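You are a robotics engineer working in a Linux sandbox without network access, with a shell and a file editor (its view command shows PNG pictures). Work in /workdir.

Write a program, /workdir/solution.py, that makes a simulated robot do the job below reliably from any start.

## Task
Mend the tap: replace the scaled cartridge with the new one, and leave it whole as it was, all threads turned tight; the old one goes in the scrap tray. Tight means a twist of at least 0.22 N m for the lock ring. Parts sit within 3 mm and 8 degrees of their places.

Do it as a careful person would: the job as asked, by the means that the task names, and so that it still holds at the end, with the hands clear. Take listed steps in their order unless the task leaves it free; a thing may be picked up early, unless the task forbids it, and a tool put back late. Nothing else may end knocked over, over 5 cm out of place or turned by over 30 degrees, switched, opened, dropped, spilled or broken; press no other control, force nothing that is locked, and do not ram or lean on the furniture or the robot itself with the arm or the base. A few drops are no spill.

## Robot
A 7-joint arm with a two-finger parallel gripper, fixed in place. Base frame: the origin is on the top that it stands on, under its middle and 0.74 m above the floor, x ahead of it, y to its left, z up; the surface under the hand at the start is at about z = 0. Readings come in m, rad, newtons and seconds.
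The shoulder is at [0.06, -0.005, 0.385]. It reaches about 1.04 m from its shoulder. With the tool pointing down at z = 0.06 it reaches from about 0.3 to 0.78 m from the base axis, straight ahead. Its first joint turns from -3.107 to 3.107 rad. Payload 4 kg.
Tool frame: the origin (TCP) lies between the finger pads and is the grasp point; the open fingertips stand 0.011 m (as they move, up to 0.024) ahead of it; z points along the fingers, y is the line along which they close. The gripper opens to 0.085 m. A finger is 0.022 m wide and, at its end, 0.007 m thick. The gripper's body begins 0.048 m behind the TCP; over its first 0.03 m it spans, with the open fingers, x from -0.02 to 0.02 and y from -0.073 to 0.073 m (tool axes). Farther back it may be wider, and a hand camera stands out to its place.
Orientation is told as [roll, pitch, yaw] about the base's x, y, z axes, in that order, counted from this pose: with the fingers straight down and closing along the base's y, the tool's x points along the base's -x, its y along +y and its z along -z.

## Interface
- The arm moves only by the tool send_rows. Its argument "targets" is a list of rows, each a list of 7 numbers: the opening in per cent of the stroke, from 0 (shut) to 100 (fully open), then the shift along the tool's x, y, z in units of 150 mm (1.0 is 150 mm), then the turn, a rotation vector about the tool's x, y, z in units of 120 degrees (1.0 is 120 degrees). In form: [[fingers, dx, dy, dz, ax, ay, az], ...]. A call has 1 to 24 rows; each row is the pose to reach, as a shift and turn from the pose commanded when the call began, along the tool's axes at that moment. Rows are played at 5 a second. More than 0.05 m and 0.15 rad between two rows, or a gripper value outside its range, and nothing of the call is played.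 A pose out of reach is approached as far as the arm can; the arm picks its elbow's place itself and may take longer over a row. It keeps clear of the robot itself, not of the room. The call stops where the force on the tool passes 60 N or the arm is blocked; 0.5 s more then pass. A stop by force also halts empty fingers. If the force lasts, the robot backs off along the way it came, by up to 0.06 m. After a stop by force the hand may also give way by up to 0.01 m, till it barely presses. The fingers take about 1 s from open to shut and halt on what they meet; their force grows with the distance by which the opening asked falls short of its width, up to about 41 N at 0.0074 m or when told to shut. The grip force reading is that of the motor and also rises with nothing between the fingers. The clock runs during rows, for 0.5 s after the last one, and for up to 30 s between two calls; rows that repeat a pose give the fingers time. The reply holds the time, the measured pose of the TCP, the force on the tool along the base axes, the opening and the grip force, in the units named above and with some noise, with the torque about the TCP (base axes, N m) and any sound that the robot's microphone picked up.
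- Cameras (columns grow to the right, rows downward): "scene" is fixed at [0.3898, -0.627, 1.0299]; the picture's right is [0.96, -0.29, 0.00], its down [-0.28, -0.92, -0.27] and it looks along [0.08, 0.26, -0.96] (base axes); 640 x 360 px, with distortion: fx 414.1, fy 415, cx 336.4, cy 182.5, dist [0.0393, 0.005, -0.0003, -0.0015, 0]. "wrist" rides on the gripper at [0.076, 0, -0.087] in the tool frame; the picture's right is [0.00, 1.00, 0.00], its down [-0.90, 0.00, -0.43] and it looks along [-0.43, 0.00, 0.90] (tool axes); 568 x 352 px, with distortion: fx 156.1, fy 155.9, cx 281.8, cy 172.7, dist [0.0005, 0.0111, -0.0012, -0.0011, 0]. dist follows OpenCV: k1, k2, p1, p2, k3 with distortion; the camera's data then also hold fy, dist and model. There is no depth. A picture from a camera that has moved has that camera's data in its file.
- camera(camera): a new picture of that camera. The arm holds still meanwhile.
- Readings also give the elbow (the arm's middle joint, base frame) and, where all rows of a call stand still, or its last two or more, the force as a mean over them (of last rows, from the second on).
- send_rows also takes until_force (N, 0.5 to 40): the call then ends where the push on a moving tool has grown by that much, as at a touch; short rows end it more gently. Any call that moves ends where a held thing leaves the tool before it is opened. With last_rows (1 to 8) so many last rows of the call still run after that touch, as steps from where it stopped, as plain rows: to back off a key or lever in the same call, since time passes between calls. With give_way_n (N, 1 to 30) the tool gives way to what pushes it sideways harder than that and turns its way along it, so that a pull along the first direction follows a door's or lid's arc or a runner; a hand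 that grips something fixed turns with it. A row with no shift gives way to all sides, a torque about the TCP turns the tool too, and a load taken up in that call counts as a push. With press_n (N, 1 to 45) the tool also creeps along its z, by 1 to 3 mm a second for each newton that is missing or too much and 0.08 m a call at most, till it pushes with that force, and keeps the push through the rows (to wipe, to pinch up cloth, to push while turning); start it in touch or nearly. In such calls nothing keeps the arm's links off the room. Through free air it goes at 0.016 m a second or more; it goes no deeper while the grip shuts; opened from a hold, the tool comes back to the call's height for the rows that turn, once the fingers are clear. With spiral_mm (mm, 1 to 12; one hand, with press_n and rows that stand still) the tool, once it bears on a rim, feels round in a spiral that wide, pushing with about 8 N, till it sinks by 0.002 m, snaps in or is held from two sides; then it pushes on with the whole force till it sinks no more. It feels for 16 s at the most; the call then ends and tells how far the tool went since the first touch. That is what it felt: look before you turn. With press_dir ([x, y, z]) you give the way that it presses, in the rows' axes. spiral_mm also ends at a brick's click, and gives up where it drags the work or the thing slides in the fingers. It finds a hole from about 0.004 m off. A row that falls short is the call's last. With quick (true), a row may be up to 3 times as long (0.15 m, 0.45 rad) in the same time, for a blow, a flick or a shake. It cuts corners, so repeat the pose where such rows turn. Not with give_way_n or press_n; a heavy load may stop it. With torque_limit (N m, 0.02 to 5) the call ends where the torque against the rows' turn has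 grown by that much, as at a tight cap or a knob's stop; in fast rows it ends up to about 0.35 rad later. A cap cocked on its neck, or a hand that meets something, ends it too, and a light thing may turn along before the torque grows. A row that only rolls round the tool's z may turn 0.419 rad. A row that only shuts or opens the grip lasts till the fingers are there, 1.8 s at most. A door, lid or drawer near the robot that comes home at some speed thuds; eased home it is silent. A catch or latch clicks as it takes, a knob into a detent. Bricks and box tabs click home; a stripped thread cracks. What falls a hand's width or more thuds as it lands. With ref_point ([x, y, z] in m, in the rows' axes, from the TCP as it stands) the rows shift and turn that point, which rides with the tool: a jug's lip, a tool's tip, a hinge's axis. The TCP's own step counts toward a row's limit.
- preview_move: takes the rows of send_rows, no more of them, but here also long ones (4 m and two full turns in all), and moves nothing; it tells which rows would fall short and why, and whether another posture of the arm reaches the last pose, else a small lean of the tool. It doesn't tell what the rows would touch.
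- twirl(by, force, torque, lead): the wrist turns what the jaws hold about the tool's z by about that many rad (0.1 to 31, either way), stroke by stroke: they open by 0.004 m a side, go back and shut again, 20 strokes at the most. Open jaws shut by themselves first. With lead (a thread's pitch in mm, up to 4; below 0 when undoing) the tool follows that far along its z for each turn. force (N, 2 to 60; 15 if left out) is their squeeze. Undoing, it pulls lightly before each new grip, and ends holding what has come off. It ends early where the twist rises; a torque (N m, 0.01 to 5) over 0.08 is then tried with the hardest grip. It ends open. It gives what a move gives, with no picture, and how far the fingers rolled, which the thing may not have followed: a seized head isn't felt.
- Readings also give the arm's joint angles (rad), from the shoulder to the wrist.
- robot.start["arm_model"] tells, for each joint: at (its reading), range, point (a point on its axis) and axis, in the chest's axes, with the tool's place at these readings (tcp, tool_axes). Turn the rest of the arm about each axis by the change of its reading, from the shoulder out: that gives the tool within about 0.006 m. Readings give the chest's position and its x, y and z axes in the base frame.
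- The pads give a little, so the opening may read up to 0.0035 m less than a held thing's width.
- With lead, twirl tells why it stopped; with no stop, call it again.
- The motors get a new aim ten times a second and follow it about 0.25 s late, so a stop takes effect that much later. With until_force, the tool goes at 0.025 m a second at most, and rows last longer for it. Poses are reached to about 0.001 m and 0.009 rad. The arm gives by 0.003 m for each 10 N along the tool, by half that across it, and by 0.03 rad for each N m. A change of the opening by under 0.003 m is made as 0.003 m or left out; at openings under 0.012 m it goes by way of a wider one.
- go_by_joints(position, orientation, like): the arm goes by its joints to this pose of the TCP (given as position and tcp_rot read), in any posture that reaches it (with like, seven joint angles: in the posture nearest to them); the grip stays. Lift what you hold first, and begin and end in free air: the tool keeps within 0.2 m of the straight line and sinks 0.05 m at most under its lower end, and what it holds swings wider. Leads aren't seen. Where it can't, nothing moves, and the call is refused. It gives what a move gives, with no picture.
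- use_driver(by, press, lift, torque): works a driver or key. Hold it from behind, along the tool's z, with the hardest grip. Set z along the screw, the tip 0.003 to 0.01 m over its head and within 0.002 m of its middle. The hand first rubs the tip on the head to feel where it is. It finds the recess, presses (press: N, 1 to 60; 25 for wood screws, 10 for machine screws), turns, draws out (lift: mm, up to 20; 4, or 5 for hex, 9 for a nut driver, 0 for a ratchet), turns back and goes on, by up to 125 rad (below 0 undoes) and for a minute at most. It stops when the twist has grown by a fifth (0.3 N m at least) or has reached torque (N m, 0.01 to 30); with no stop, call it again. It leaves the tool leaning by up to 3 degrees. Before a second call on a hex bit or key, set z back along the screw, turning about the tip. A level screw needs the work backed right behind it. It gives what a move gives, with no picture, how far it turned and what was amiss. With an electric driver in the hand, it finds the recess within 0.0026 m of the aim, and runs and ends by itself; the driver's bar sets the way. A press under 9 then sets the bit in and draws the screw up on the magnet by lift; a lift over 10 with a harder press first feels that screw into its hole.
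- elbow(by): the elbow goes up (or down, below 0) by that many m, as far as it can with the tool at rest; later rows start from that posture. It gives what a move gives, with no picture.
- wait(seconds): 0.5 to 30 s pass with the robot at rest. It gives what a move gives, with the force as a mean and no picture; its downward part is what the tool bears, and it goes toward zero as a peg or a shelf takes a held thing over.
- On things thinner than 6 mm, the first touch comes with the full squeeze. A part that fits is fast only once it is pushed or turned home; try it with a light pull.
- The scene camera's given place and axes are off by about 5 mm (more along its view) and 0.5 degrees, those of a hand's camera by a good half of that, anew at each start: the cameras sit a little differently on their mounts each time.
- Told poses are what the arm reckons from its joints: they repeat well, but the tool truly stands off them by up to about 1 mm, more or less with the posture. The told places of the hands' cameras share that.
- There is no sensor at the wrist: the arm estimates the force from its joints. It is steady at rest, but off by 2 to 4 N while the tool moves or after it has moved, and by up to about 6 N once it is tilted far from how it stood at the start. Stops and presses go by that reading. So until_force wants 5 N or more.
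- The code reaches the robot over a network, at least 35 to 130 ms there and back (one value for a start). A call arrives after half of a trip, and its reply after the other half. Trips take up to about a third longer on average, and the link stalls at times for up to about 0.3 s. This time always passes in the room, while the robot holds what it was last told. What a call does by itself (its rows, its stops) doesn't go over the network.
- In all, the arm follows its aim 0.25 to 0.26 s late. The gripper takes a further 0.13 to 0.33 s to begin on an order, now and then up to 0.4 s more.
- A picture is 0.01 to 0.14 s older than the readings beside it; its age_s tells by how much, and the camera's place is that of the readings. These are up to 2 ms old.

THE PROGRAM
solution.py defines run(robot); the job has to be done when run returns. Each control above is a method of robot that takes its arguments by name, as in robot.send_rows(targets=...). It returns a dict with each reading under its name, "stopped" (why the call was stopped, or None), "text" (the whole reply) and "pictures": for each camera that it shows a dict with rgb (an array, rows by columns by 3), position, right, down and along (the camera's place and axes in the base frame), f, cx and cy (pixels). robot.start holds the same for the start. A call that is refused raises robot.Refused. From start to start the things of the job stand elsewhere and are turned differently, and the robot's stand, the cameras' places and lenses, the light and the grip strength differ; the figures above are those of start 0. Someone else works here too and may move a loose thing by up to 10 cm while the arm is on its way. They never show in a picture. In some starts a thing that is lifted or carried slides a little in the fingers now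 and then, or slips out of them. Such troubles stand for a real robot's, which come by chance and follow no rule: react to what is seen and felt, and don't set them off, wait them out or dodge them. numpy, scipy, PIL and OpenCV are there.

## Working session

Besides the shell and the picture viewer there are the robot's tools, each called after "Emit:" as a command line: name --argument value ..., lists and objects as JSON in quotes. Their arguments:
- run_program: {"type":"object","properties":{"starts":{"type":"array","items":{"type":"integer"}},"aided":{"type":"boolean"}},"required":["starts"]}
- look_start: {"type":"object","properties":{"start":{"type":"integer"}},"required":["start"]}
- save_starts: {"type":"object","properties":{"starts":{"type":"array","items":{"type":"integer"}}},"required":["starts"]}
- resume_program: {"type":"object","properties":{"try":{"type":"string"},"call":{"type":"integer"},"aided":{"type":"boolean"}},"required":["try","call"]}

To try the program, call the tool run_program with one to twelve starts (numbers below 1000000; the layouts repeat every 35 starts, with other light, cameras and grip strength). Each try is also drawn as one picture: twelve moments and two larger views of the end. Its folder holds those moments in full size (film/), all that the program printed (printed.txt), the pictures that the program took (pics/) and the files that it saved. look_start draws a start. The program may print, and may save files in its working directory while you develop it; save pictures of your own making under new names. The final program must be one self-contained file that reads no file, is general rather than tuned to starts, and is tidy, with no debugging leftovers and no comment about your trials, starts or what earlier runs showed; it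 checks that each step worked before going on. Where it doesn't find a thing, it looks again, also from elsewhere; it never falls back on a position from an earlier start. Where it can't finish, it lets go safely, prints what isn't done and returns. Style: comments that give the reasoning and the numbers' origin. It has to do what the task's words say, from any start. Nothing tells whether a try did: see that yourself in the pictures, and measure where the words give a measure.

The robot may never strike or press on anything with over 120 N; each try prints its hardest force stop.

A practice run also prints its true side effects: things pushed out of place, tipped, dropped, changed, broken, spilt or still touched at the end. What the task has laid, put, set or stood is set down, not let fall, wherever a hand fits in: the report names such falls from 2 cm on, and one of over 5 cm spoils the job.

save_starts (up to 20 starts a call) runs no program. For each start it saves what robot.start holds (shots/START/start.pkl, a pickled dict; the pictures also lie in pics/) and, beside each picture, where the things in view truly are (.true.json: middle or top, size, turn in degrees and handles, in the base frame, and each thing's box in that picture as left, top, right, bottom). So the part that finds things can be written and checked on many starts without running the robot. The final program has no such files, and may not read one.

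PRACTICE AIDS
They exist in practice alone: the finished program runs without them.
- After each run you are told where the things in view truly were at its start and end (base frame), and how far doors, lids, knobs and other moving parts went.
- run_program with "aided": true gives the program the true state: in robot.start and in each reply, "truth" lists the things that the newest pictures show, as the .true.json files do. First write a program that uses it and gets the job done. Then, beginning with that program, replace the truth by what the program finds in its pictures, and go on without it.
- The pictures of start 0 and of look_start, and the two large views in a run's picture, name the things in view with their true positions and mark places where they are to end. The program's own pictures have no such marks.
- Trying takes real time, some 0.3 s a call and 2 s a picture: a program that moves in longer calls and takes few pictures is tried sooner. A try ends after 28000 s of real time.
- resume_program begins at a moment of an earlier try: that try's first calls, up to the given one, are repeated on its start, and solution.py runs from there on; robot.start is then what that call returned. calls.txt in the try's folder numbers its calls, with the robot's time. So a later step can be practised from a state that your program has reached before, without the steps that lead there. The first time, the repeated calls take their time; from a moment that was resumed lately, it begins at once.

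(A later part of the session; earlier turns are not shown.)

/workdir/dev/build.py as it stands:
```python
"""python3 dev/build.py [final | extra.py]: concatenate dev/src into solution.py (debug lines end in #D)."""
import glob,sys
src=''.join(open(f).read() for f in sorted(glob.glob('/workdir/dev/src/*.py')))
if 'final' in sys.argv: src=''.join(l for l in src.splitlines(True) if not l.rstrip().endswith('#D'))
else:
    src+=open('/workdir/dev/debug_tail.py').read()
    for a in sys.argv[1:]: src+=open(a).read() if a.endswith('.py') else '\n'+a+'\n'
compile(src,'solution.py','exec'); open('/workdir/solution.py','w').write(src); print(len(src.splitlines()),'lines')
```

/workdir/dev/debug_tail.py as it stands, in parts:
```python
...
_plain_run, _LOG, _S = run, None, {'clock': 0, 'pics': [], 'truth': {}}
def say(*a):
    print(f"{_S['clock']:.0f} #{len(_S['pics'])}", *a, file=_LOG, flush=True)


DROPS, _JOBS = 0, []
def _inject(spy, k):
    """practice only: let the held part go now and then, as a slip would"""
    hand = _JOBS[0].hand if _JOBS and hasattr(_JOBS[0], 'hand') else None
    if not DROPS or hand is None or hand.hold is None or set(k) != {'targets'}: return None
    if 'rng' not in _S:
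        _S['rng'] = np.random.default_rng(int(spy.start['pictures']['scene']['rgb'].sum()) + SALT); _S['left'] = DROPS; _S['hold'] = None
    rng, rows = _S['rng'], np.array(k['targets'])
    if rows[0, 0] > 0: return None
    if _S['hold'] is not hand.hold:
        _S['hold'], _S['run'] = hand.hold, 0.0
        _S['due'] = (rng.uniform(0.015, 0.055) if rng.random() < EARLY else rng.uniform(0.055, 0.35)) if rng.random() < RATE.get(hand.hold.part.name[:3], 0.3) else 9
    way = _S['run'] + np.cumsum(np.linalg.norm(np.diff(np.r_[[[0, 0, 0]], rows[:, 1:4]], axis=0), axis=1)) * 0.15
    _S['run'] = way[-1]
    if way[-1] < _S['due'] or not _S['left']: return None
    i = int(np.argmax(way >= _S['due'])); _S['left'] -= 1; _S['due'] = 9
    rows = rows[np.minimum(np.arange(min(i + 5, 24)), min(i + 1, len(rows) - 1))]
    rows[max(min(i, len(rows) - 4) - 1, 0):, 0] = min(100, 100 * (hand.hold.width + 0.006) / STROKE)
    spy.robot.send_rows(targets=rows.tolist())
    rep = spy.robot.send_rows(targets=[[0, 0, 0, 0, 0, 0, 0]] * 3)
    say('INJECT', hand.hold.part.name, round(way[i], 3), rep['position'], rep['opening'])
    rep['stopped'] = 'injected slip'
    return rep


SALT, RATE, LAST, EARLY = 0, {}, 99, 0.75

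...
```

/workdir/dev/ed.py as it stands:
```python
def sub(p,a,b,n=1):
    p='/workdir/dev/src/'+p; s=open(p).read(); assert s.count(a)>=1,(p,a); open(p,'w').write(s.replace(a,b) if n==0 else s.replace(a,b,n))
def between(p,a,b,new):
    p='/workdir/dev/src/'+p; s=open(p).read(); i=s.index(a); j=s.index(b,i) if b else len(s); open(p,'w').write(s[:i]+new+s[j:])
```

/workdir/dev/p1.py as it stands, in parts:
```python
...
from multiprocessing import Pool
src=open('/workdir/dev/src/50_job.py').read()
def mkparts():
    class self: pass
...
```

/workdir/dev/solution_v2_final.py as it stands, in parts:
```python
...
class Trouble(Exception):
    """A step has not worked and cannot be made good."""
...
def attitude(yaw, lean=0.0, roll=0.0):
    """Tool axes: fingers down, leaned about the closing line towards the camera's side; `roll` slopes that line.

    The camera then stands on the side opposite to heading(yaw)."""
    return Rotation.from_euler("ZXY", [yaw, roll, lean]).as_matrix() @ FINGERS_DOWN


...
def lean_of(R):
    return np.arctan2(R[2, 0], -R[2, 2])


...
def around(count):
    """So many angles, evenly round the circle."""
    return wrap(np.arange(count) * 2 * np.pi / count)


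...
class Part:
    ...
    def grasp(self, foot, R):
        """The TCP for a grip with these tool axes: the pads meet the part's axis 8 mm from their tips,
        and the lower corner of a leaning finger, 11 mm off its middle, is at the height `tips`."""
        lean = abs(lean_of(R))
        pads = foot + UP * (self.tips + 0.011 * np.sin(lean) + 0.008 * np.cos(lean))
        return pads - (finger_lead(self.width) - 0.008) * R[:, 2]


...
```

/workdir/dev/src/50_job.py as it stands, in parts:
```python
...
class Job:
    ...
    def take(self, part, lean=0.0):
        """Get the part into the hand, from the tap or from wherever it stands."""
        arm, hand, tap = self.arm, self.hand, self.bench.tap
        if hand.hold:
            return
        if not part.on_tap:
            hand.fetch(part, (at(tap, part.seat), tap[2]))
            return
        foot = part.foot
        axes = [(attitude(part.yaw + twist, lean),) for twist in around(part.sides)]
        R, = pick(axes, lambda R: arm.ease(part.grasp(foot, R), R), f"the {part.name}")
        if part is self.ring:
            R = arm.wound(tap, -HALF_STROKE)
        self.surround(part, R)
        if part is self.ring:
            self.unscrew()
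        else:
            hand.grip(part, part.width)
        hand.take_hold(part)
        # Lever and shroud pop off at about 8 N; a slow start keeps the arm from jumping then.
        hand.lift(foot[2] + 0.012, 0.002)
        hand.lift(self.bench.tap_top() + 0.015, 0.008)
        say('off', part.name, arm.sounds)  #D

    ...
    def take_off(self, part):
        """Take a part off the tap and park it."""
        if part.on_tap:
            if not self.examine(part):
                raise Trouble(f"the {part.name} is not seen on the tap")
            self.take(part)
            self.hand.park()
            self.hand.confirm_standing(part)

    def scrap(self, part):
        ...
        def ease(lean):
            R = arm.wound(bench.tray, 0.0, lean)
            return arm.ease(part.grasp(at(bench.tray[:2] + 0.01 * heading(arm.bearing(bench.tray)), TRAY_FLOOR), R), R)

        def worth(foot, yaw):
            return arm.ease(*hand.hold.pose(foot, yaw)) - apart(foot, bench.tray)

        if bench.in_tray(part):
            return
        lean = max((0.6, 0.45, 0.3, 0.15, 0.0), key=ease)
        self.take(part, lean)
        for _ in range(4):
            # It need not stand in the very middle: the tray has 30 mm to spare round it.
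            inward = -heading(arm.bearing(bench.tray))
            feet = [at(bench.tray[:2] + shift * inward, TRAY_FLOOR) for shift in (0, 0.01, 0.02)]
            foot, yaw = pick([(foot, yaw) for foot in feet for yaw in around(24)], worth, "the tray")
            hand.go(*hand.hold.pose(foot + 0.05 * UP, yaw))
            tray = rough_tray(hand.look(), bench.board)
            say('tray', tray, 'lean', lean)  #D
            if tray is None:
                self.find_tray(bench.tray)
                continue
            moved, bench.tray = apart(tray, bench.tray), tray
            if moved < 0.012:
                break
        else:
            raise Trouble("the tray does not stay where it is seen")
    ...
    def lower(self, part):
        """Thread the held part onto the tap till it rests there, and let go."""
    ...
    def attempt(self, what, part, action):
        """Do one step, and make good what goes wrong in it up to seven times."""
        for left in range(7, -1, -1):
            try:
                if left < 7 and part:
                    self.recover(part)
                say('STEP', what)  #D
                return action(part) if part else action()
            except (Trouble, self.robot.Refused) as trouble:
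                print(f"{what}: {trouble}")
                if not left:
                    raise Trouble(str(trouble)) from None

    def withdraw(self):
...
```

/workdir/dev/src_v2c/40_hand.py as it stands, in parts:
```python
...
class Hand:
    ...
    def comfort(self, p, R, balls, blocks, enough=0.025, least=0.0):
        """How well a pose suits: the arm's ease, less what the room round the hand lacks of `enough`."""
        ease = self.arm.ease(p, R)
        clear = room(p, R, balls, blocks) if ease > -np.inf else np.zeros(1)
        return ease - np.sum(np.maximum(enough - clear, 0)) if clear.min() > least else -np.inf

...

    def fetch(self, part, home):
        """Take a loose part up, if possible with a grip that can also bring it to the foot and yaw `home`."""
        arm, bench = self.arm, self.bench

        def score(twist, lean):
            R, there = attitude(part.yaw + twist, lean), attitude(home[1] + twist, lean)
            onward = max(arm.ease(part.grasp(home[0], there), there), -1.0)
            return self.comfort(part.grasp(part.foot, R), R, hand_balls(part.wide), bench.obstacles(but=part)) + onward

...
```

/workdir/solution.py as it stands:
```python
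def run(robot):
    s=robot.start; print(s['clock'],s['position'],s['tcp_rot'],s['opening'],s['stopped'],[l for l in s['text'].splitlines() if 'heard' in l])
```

Emit:
resume_program --try "runs/039_start403" --call 81

```text
start 403: the program ran to its end; ended at 123 s after 0 calls; force stops 0; side effects: none; picture: runs/043_start403/film.png
truly, at the start (base frame, m): mixer tap middle [0.248, -0.302, 0.083], turned 20.0 degrees; cartridge middle [0.447, -0.382, 0.043], turned -102.0 degrees; dome shroud middle [0.276, -0.292, 0.158], turned 20.0 degrees; tap lever middle [0.246, -0.303, 0.188], turned 20.0 degrees; scrap tray top [0.498, -0.263, 0.013], turned 92.0 degrees; mixer tap leaflet middle [0.412, 0.018, 0.133], turned -3.0 degrees; scrap tray middle [0.498, -0.263, 0.023], turned 92.0 degrees
truly, at the end (base frame, m): mixer tap middle [0.248, -0.302, 0.083], turned 20.0 degrees; cartridge middle [0.447, -0.382, 0.043], turned -102.0 degrees; dome shroud middle [0.276, -0.292, 0.158], turned 20.0 degrees; tap lever middle [0.001, -0.342, 0.024], turned -90.0 degrees; scaled cartridge middle [0.277, -0.293, 0.157], turned 20.0 degrees; scrap tray top [0.498, -0.263, 0.013], turned 92.0 degrees; mixer tap kit board middle [0.303, -0.314, 0.005], turned 0.0 degrees; wax tin middle [-0.335, -0.22, 0.01], turned 0.0 degrees
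122.8 [0.001, -0.3625, 0.1396] [0.002, -0.006, 1.569] 0.0851 None ['heard: thud']
```

```bash
cd /workdir && python3 - <<'E'
exec(open('/workdir/dev/ed.py').read())
between('40_hand.py','    def fetch(','            return self.comfort(part.grasp(part.foot, R)','''    def fetch(self, part, home, yaws):
        """Take a loose part up, with a grip that can also bring its foot `home` at one of these yaws."""
        arm, bench = self.arm, self.bench

        def score(twist, lean):
            R, *there = (attitude(yaw + twist, lean) for yaw in (part.yaw, *yaws))
            onward = max(-1.0, *(arm.ease(part.grasp(home, axes), axes) for axes in there))
''')
sub('50_job.py','''        """Get the part into the hand, from the tap or from wherever it stands."""
        arm, hand, tap = self.arm, self.hand, self.bench.tap
        if hand.hold:
            return
        if not part.on_tap:
            hand.fetch(part, (at(tap, part.seat), tap[2]))
            return
        foot = part.foot
''','''        """Get a part off the tap, into the hand."""
        arm, hand, tap, foot = self.arm, self.hand, self.bench.tap, part.foot
''')
sub('50_job.py','''        lean = max((0.6, 0.45, 0.3, 0.15, 0.0), key=ease)
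        self.take(part, lean)
''','''        if part.on_tap:
            self.take(part, max((0.6, 0.45, 0.3, 0.15, 0.0), key=ease))
        else:
            hand.fetch(part, at(bench.tray, TRAY_FLOOR), around(24))
''')
sub('50_job.py',"say('tray', tray, 'lean', lean)","say('tray', tray, 'lean', lean_of(arm.R))")
sub('50_job.py','''            self.take(part)
            self.lower(part)
''','''            self.hand.fetch(part, at(self.bench.tap, part.seat), [self.bench.tap[2]])
            self.lower(part)
''')
sub('50_job.py','up to seven times','up to twelve times')
sub('50_job.py','''        for left in range(7, -1, -1):
            try:
                if left < 7 and part:''','''        for again in range(13):
            try:
                if again and part:''')
sub('50_job.py','''                print(f"{what}: {trouble}")
                if not left:
                    raise Trouble(str(trouble)) from None
''','''                print(f"{what}: {trouble}")
        raise Trouble(f"could not {what}")
''')
E
grep -n "def put_on" -A20 dev/src/50_job.py; sed -n '/^def run/,$p' dev/debug_tail.py
```

```text
268:    def put_on(self, part):
269-        """Bring a part to its seat on the tap and make it fast there."""
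270-        if part is self.new and not part.on_tap:
271-            neck = self.measure(NECK, BODY_TOP - 0.004, BODY_TOP + 0.004)
272-            if neck is None:
273-                raise Trouble("the tap's empty neck is not seen")
274-            self.note_tap(np.r_[neck[:2], self.bench.tap[2]])
275-        if not part.rests:
276-            self.hand.fetch(part, at(self.bench.tap, part.seat), [self.bench.tap[2]])
277-            self.lower(part)
278-            if not self.examine(part):
279-                raise Trouble(f"the {part.name} does not sit down on the tap")
280-        if part is self.ring:
281-            self.tighten()
282-        elif part is not self.new:
283-            self.snap(part)
284-
285-    def lower(self, part):
286-        """Thread the held part onto the tap till it rests there, and let go."""
287-        arm, hand, tap = self.arm, self.hand, self.bench.tap
288-        hold, rest = hand.hold, part.seat + part.proud
def run(robot):
    global _LOG
    import builtins
    _LOG = open('log.txt', 'w')
    steps = Job.steps
    Job.steps = lambda self: steps(self)[:LAST]
    jobs, make = _JOBS, Job.__init__
    Job.__init__ = lambda self, r: (jobs.append(self), make(self, r))[1]
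    globals()['print'] = lambda *a, **k: builtins.print(*a, **k) if 'file' in k else (builtins.print(*a), say('PRINT', *a))
    try:
        _plain_run(Spy(robot))
    except Exception:
        print(traceback.format_exc()[-900:])
    finally:
        say('END cpu', round(time.process_time()))
        j = jobs[0]
        pickle.dump(dict(pics=_S['pics'], rig=j.hand.rig.__dict__, tap=j.bench.tap, board=j.bench.board, tray=j.bench.tray), open('db2.pkl', 'wb'))
```

```bash
cd /workdir && python3 - <<'E'
s=open('/workdir/dev/debug_tail.py').read()
s=s.replace("_S['left'] = DROPS; _S['hold'] = None\n","_S['left'] = DROPS; _S['hold'] = None\n        if ONE:\n            one = ONE[_S['rng'].integers(len(ONE))]; RATE.update({k: 0.65 * (k == one) for k in ('lev', 'shr', 'loc', 'sca', 'new')})\n")
s=s.replace("SALT, RATE, LAST, EARLY = 0, {}, 99, 0.75","SALT, RATE, LAST, EARLY, ONE = 0, {}, 99, 0.75, None")
open('/workdir/dev/debug_tail.py','w').write(s)
E
python3 dev/build.py "DROPS=4" "ONE=['sca','sca','new','loc','shr','lev']" "SALT=9" "EARLY=.7"
```

```text
2104 lines
```

Emit:
run_program --starts '[340,341,342,343,344,345,346,347,348,349]' --aided true

```text
start 340: the program ran to its end; ended at 3574 s after 1953 calls; force stops 0; side effects: mixer lever on the floor; picture: runs/044_start340/film.png
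truly, at the start (base frame, m): mixer tap middle [0.364, 0.352, 0.083], turned 74.0 degrees; cartridge middle [0.387, 0.536, 0.043], turned 16.0 degrees; dome shroud middle [0.373, 0.381, 0.158], turned 74.0 degrees; tap lever middle [0.363, 0.35, 0.188], turned 74.0 degrees; scrap tray top [0.356, 0.769, 0.013], turned 91.0 degrees; mixer tap leaflet middle [0.09, 0.4, 0.133], turned 95.0 degrees
truly, at the end (base frame, m): mixer tap middle [0.364, 0.352, 0.083], turned 74.0 degrees; cartridge middle [0.374, 0.381, 0.157], turned 74.0 degrees; dome shroud middle [0.373, 0.381, 0.158], turned 74.0 degrees; scaled cartridge middle [0.36, 0.772, 0.047], turned 134.0 degrees; scrap tray top [0.356, 0.769, 0.013], turned 91.0 degrees; mixer tap leaflet middle [0.09, 0.4, 0.133], turned 95.0 degrees; mixer tap kit board middle [0.379, 0.45, 0.005], turned 91.0 degrees
put the scaled cartridge in the tray: the scaled cartridge slipped out of the fingers
put the scaled cartridge in the tray: the scaled cartridge slipped out of the fingers
put the scaled cartridge in the tray: the scaled cartridge slipped out of the fingers
put the scaled cartridge in the tray: the scaled cartridge slipped out of the fingers
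screw the lock ring tight: the lock ring slipped out of the fingers
snap the shroud on: the shroud slipped out of the fingers
snap the lever on: the lever slipped out of the fingers
snap the lever on: the lever is nowhere to be seen
snap the lever on: the lever is nowhere to be seen
snap the lever on: the hand cannot get at the lever
snap the lever on: the lever is nowhere to be seen
snap the lever on: the lever is nowhere to be seen
snap the lever on: the lever is nowhere to be seen
snap the lever on: the lever is nowhere to be seen
snap the lever on: the lever is nowhere to be seen
snap the lever on: the lever is nowhere to be seen
snap the lever on: the lever is nowhere to be seen
snap the lever on: the hand cannot get at the lever
snap the lever on: the lever is nowhere to be seen
Not done: snap the lever on.

start 341: the program ran to its end; ended at 827 s after 557 calls; force stops 0; side effects: none; picture: runs/044_start341/film.png
truly, at the start (base frame, m): mixer tap middle [0.311, 0.343, 0.083], turned 92.0 degrees; cartridge middle [0.258, 0.565, 0.043], turned 130.0 degrees; dome shroud middle [0.31, 0.373, 0.158], turned 92.0 degrees; tap lever middle [0.311, 0.341, 0.188], turned 92.0 degrees; scrap tray top [0.291, 0.737, 0.013], turned 90.0 degrees
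truly, at the end (base frame, m): mixer tap middle [0.311, 0.343, 0.083], turned 91.0 degrees; dome shroud middle [0.31, 0.373, 0.158], turned 91.0 degrees; tap lever middle [0.31, 0.341, 0.188], turned 91.0 degrees; scaled cartridge middle [0.289, 0.739, 0.047], turned 105.0 degrees; scrap tray top [0.291, 0.737, 0.013], turned 90.0 degrees; mixer tap kit board middle [0.313, 0.417, 0.005], turned 90.0 degrees
take the lever off: the lever slipped out of the fingers
The tap is mended, and the scaled cartridge stands in the tray.

start 342: the program ran to its end; ended at 735 s after 504 calls; force stops 0; side effects: none; picture: runs/044_start342/film.png
truly, at the start (base frame, m): mixer tap middle [0.051, -0.494, 0.083], turned -52.0 degrees; cartridge middle [0.133, -0.658, 0.043], turned -43.0 degrees; dome shroud middle [0.07, -0.518, 0.158], turned -52.0 degrees; tap lever middle [0.05, -0.493, 0.188], turned -52.0 degrees; scrap tray top [0.201, -0.721, 0.013], turned -50.0 degrees
truly, at the end (base frame, m): mixer tap middle [0.052, -0.495, 0.083], turned -52.0 degrees; dome shroud middle [0.07, -0.518, 0.158], turned -52.0 degrees; tap lever middle [0.05, -0.493, 0.188], turned -52.0 degrees; scaled cartridge middle [0.203, -0.72, 0.047], turned -44.0 degrees; scrap tray top [0.202, -0.721, 0.013], turned -50.0 degrees; mixer tap kit board middle [0.023, -0.483, 0.005], turned -43.0 degrees; scrap tray middle [0.202, -0.721, 0.023], turned -50.0 degrees; mixer tap leaflet middle [0.312, -0.294, 0.133], turned -29.0 degrees
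The tap is mended, and the scaled cartridge stands in the tray.

start 343: the program ran to its end; ended at 743 s after 478 calls; force stops 0; side effects: none; picture: runs/044_start343/film.png
truly, at the start (base frame, m): mixer tap middle [0.522, 0.364, 0.083], turned 162.0 degrees; cartridge middle [0.281, 0.483, 0.043], turned 23.0 degrees; dome shroud middle [0.494, 0.374, 0.158], turned 162.0 degrees; tap lever middle [0.524, 0.364, 0.188], turned 162.0 degrees; scrap tray top [0.19, 0.345, 0.013], turned 179.0 degrees; mixer tap leaflet middle [0.49, 0.037, 0.133], turned -177.0 degrees; mixer tap kit board middle [0.51, 0.361, 0.005], turned 179.0 degrees
truly, at the end (base frame, m): mixer tap middle [0.522, 0.364, 0.083], turned 162.0 degrees; dome shroud middle [0.494, 0.374, 0.158], turned 162.0 degrees; tap lever middle [0.524, 0.364, 0.188], turned 162.0 degrees; scaled cartridge middle [0.184, 0.341, 0.047], turned -165.0 degrees; scrap tray top [0.19, 0.345, 0.013], turned 179.0 degrees; mixer tap kit board middle [0.51, 0.361, 0.005], turned 179.0 degrees; mixer tap leaflet middle [0.49, 0.037, 0.133], turned -177.0 degrees; scrap tray middle [0.19, 0.345, 0.023], turned 179.0 degrees
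The tap is mended, and the scaled cartridge stands in the tray.

start 344: the program ran to its end; ended at 1241 s after 767 calls; force stops 0; side effects: none; picture: runs/044_start344/film.png
truly, at the start (base frame, m): mixer tap middle [0.321, 0.366, 0.083], turned 81.0 degrees; cartridge middle [0.312, 0.608, 0.043], turned -34.0 degrees; dome shroud middle [0.326, 0.396, 0.158], turned 81.0 degrees; tap lever middle [0.32, 0.364, 0.188], turned 81.0 degrees; scrap tray top [0.29, 0.726, 0.013], turned 90.0 degrees; mixer tap kit board middle [0.311, 0.406, 0.005], turned 90.0 degrees
truly, at the end (base frame, m): mixer tap middle [0.321, 0.366, 0.083], turned 81.0 degrees; dome shroud middle [0.326, 0.396, 0.158], turned 80.0 degrees; tap lever middle [0.321, 0.364, 0.188], turned 81.0 degrees; scaled cartridge middle [0.291, 0.724, 0.047], turned 106.0 degrees; scrap tray top [0.29, 0.726, 0.013], turned 90.0 degrees; mixer tap kit board middle [0.311, 0.406, 0.005], turned 90.0 degrees; mixer tap leaflet middle [0.009, 0.59, 0.133], turned 86.0 degrees
take the lever off: the lever slipped out of the fingers
take the lock ring off: the lock ring slipped out of the fingers
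put the new cartridge in: the new cartridge slipped out of the fingers
put the new cartridge in: the new cartridge slipped out of the fingers
screw the lock ring tight: the lock ring slipped out of the fingers
The tap is mended, and the scaled cartridge stands in the tray.

start 345: the program ran to its end; ended at 990 s after 654 calls; force stops 0; side effects: none; picture: runs/044_start345/film.png
truly, at the start (base frame, m): mixer tap middle [-0.001, -0.514, 0.083], turned -39.0 degrees; cartridge middle [0.069, -0.729, 0.043], turned 102.0 degrees; dome shroud middle [0.022, -0.533, 0.158], turned -39.0 degrees; tap lever middle [-0.003, -0.513, 0.188], turned -39.0 degrees; scrap tray top [0.175, -0.67, 0.013], turned -63.0 degrees; mixer tap leaflet middle [0.28, -0.368, 0.133], turned -46.0 degrees
truly, at the end (base frame, m): mixer tap middle [-0.001, -0.514, 0.083], turned -39.0 degrees; dome shroud middle [0.022, -0.533, 0.158], turned -86.0 degrees; tap lever middle [-0.003, -0.513, 0.188], turned -40.0 degrees; scaled cartridge middle [0.173, -0.67, 0.047], turned -15.0 degrees; scrap tray top [0.175, -0.67, 0.013], turned -63.0 degrees; mixer tap kit board middle [-0.016, -0.523, 0.005], turned -45.0 degrees; scrap tray middle [0.175, -0.67, 0.023], turned -63.0 degrees; mixer tap leaflet middle [0.28, -0.368, 0.133], turned -46.0 degrees
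snap the shroud on: the shroud slipped out of the fingers
snap the shroud on: the shroud slipped out of the fingers
The tap is mended, and the scaled cartridge stands in the tray.

start 346: the program ran to its end; ended at 1873 s after 1073 calls; force stops 0; side effects: none; picture: runs/044_start346/film.png
truly, at the start (base frame, m): mixer tap middle [0.181, -0.303, 0.083], turned 18.0 degrees; cartridge middle [0.489, -0.301, 0.043], turned 103.0 degrees; dome shroud middle [0.21, -0.294, 0.158], turned 18.0 degrees; tap lever middle [0.179, -0.303, 0.188], turned 18.0 degrees; scrap tray top [0.598, -0.285, 0.013], turned 0.0 degrees; mixer tap kit board middle [0.278, -0.305, 0.005], turned 0.0 degrees
truly, at the end (base frame, m): mixer tap middle [0.181, -0.303, 0.083], turned 18.0 degrees; dome shroud middle [0.21, -0.293, 0.158], turned 18.0 degrees; tap lever middle [0.179, -0.303, 0.188], turned 17.0 degrees; scaled cartridge middle [0.596, -0.283, 0.047], turned 179.0 degrees; scrap tray top [0.599, -0.285, 0.013], turned 0.0 degrees; mixer tap kit board middle [0.278, -0.305, 0.005], turned 0.0 degrees; mixer tap leaflet middle [0.412, 0.0, 0.133], turned -3.0 degrees
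put the scaled cartridge in the tray: the scaled cartridge slipped out of the fingers
put the scaled cartridge in the tray: the scaled cartridge slipped out of the fingers
put the scaled cartridge in the tray: the fingers missed the scaled cartridge
put the scaled cartridge in the tray: the scaled cartridge slipped out of the fingers
put the scaled cartridge in the tray: the scaled cartridge slipped out of the fingers
The tap is mended, and the scaled cartridge stands in the tray.

start 347: the program ran to its end; ended at 1326 s after 782 calls; force stops 0; side effects: none; picture: runs/044_start347/film.png
truly, at the start (base frame, m): mixer tap middle [0.163, -0.541, 0.083], turned -73.0 degrees; cartridge middle [0.318, -0.669, 0.043], turned -78.0 degrees; dome shroud middle [0.172, -0.569, 0.158], turned -73.0 degrees; tap lever middle [0.163, -0.539, 0.188], turned -73.0 degrees; scrap tray top [0.393, -0.745, 0.013], turned -45.0 degrees; mixer tap kit board middle [0.152, -0.534, 0.005], turned -45.0 degrees; mixer tap leaflet middle [0.446, -0.346, 0.133], turned -52.0 degrees
truly, at the end (base frame, m): mixer tap middle [0.163, -0.541, 0.083], turned -73.0 degrees; cartridge middle [0.345, -0.69, 0.026], turned -25.0 degrees; lock ring middle [-0.032, -0.494, 0.017], turned -91.0 degrees; dome shroud middle [-0.124, -0.329, 0.022], turned -135.0 degrees; tap lever middle [-0.005, -0.345, 0.024], turned -90.0 degrees; scaled cartridge middle [0.395, -0.744, 0.047], turned -60.0 degrees; scrap tray top [0.393, -0.745, 0.013], turned -45.0 degrees; scrap tray middle [0.393, -0.745, 0.023], turned -45.0 degrees; mixer tap kit board middle [0.152, -0.534, 0.005], turned -45.0 degrees; mixer tap leaflet middle [0.446, -0.346, 0.133], turned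 -52.0 degrees
put the new cartridge in: the new cartridge slipped out of the fingers
put the new cartridge in: the hand cannot get at the new cartridge
put the new cartridge in: the hand cannot get at the new cartridge
put the new cartridge in: the hand cannot get at the new cartridge
put the new cartridge in: the hand cannot get at the new cartridge
put the new cartridge in: the hand cannot get at the new cartridge
put the new cartridge in: the hand cannot get at the new cartridge
put the new cartridge in: the hand cannot get at the new cartridge
put the new cartridge in: the hand cannot get at the new cartridge
put the new cartridge in: the hand cannot get at the new cartridge
put the new cartridge in: the hand cannot get at the new cartridge
put the new cartridge in: the hand cannot get at the new cartridge
put the new cartridge in: the hand cannot get at the new cartridge
Not done: put the new cartridge in; screw the lock ring tight; snap the shroud on; snap the lever on.

start 348: the program ran to its end; ended at 1063 s after 688 calls; force stops 0; side effects: none; picture: runs/044_start348/film.png
truly, at the start (base frame, m): mixer tap middle [0.299, -0.382, 0.083], turned -14.0 degrees; cartridge middle [0.481, -0.368, 0.043], turned -100.0 degrees; dome shroud middle [0.328, -0.389, 0.158], turned -14.0 degrees; tap lever middle [0.297, -0.381, 0.188], turned -14.0 degrees; scrap tray top [0.658, -0.464, 0.013], turned 69.0 degrees; mixer tap leaflet middle [0.445, -0.025, 0.133], turned -13.0 degrees
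truly, at the end (base frame, m): mixer tap middle [0.299, -0.382, 0.083], turned -14.0 degrees; dome shroud middle [0.328, -0.389, 0.158], turned -108.0 degrees; tap lever middle [0.297, -0.381, 0.188], turned -14.0 degrees; scaled cartridge middle [0.659, -0.466, 0.047], turned 0.0 degrees; scrap tray top [0.658, -0.464, 0.013], turned 69.0 degrees; mixer tap kit board middle [0.39, -0.374, 0.005], turned -2.0 degrees; mixer tap leaflet middle [0.445, -0.025, 0.133], turned -13.0 degrees
take the shroud off: the shroud slipped out of the fingers
take the shroud off: the shroud slipped out of the fingers
snap the shroud on: the shroud slipped out of the fingers
snap the shroud on: the shroud slipped out of the fingers
The tap is mended, and the scaled cartridge stands in the tray.

start 349: the program ran to its end; ended at 1378 s after 862 calls; force stops 0; side effects: none; picture: runs/044_start349/film.png
truly, at the start (base frame, m): mixer tap middle [0.083, -0.445, 0.083], turned -44.0 degrees; cartridge middle [0.015, -0.61, 0.043], turned -104.0 degrees; dome shroud middle [0.104, -0.466, 0.158], turned -44.0 degrees; tap lever middle [0.081, -0.443, 0.188], turned -44.0 degrees; scrap tray top [0.081, -0.705, 0.013], turned 38.0 degrees; mixer tap leaflet middle [0.259, -0.263, 0.133], turned -44.0 degrees
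truly, at the end (base frame, m): mixer tap middle [0.083, -0.445, 0.083], turned -44.0 degrees; dome shroud middle [0.104, -0.466, 0.158], turned -158.0 degrees; tap lever middle [0.081, -0.444, 0.188], turned -44.0 degrees; scaled cartridge middle [0.076, -0.707, 0.047], turned -60.0 degrees; scrap tray top [0.081, -0.705, 0.013], turned 38.0 degrees; mixer tap kit board middle [0.036, -0.471, 0.005], turned -45.0 degrees; mixer tap leaflet middle [0.259, -0.263, 0.133], turned -44.0 degrees; scrap tray middle [0.081, -0.705, 0.023], turned 38.0 degrees
snap the shroud on: the shroud slipped out of the fingers
snap the shroud on: the shroud slipped out of the fingers
snap the shroud on: the shroud slipped out of the fingers
snap the shroud on: the shroud slipped out of the fingers
The tap is mended, and the scaled cartridge stands in the tray.
```

```bash
cd /workdir && grep -B9 -A4 "lever slipped" runs/044_start340/log.txt | cut -c1-170; grep -c INJECT runs/044_start340/log.txt;  W=140 python3 dev/sum3.py runs/044_start347 | head -7; W=140 python3 dev/sum3.py runs/044_start346 | sed -n 5,22p; grep -B8 "cannot get at the lever" runs/044_start340/log.txt | grep inspect | cut -c1-170 | head -4
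```

```text
1160 #139 pointer 1.0 0.783736154086964
1160 #139 fetch lever twist -180.0 lean 0.0 winding -0.2740545446009275
1164 #140 again lever 0.75 [1. 0. 0.]
1164 #140    joint [ 0.1141 -0.1303 -0.9004] [0.4355 0.111  0.0081] 1.0
1169 #141 again lever 0.77 [0. 0. 0.]
1169 #141    joint [ 0.1143 -0.0733 -0.0118] [0.4356 0.1109 0.0081] 1.0
1171 #141 grip lever 0.0464 36.7
1177 #141   !stopped stopped in row 6: the held thing left the tool; the commanded pose is now the measured one
1177 #141   !heard: thud
1177 #141 PRINT snap the lever on: the lever slipped out of the fingers
1179 #141   !heard: thud, thud
1183 #142       truth tap lever [0.887, 0.971, -0.725] -73.0 180
1190 #145 inspect lever [0.3727 0.3811 0.1855] 0.056100000000000004 score 0.42 middle [0.3424 0.3087 0.1541] tilt 82
1230 #151 likely [(0.92, [0.386, 0.531, 0.023]), (0.46, [0.367, 0.747, 0.027]), (0.46, [0.385, 0.279, 0.068]), (0.33, [0.366, 0.807, 0.027])]
4
== 347
344 #33 INJECT new cart 0.312 [0.171, -0.566, 0.253] 0.0
361 #37 insp new s0.39 t6 | true [0.345, -0.69, 0.026] t90 e246
417 #47 insp new s0.67 t90 | true [0.345, -0.69, 0.026] t90 e1
417 #47 <the hand cannot get at the new cart>
444 #51 insp new s0.4 t6 | true [0.345, -0.69, 0.026] t90 e247
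499 #61 insp new s0.69 t88 | true [0.345, -0.69, 0.026] t90 e1
395 #30 park scaled cart [0.516 -0.380 0.086] l-0.13 wi-0.09 room 0.048
419 #34 insp scaled s0.6 t0 | true [0.521, -0.383, 0.043] t0 e2
456 #37 INJECT scaled cart 0.126 [0.580, -0.296, 0.126] 0.0
478 #41 insp scaled s0.51 t10 | true [0.495, -0.403, 0.026] t90 e337
540 #51 insp scaled s0.19 t125 | true [0.495, -0.403, 0.026] t90 e385
568 #55 insp scaled s0.47 t90 | true [0.495, -0.403, 0.026] t90 e2
599 #59 insp scaled s0.23 t163 | true [0.495, -0.403, 0.026] t90 e228
632 #63 insp scaled s0.19 t163 | true [0.495, -0.403, 0.026] t90 e305
667 #67 insp scaled s0.18 t91 | true [0.495, -0.403, 0.026] t90 e543
700 #71 insp scaled s0.22 t91 | true [0.495, -0.403, 0.026] t90 e599
700 #71 pick_up scaled cart w0.024 l0.03 r-0.06 wi1.2 room 0.012 0.008
739 #71 <the fingers missed the scaled cart>
760 #75 insp scaled s0.0 t0 | true [0.495, -0.403, 0.026] t90 e357
821 #85 insp scaled s0.2 t31 | true [0.495, -0.403, 0.026] t90 e374
850 #89 insp scaled s0.46 t89 | true [0.495, -0.403, 0.026] t90 e2
885 #93 insp scaled s0.17 t140 | true [0.495, -0.403, 0.026] t90 e553
911 #97 insp scaled s0.16 t92 | true [0.495, -0.403, 0.026] t90 e529
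941 #101 insp scaled s0.22 t82 | true [0.495, -0.403, 0.026] t90 e587
1628 #205 inspect lever [0.3727 0.3811 0.1855] 0.056100000000000004 score 0.44 middle [0.3429 0.3108 0.1501] tilt 82
1680 #215 inspect lever [0.3861 0.5308 0.031 ] 0.056100000000000004 score 0.22 middle [0.4552 0.6203 0.0275] tilt 90
1710 #219 inspect lever [0.4781 0.236  0.031 ] 0.056100000000000004 score 0.35 middle [0.4316 0.2749 0.0482] tilt 103
1739 #223 inspect lever [0.4085 0.355  0.0757] 0.056100000000000004 score 0.4 middle [0.3585 0.2907 0.0848] tilt 71
```

```bash
cd /workdir && ls dev dev/src && wc -l dev/src/* && cat dev/build.py
```

```text
dev:
aid1.py
brief.sh
build.py
cal.pkl
cases.pkl
cases.py
db.py
debug_tail.py
dims.py
e1.py
e10.py
e11.py
e12.py
e13.py
e2.py
e3.py
e4.py
e5.py
e6.py
e7.py
e8.py
e9.py
ed.py
gather.py
layouts.pkl
lib.py
lint.py
mkcal.py
off.py
p1.py
p2.py
p3.py
p4.py
p5.py
p6.py
q1.py
q2.py
q3.py
q4.py
q5.py
q6.py
samples.py
solution_aided_old.py
solution_v1_final.py
solution_v2_final.py
src
src_v1
src_v2a
src_v2b
src_v2c
sum1.py
sum2.py
sum3.py
view.py
x_lean.py
x_lean2.py
x_side.py
xlib.py

dev/src:
00_head.py
10_arm.py
20_view.py
21_coarse.py
22_edges.py
23_shapes.py
24_rig.py
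30_bench.py
35_lie.py
40_hand.py
50_job.py
    98 dev/src/00_head.py
   162 dev/src/10_arm.py
    91 dev/src/20_view.py
    74 dev/src/21_coarse.py
    62 dev/src/22_edges.py
   228 dev/src/23_shapes.py
   100 dev/src/24_rig.py
   228 dev/src/30_bench.py
   108 dev/src/35_lie.py
   419 dev/src/40_hand.py
   430 dev/src/50_job.py
  2000 total
"""python3 dev/build.py [final | extra.py]: concatenate dev/src into solution.py (debug lines end in #D)."""
import glob,sys
src=''.join(open(f).read() for f in sorted(glob.glob('/workdir/dev/src/*.py')))
if 'final' in sys.argv: src=''.join(l for l in src.splitlines(True) if not l.rstrip().endswith('#D'))
else:
    src+=open('/workdir/dev/debug_tail.py').read()
    for a in sys.argv[1:]: src+=open(a).read() if a.endswith('.py') else '\n'+a+'\n'
compile(src,'solution.py','exec'); open('/workdir/solution.py','w').write(src); print(len(src.splitlines()),'lines')
```

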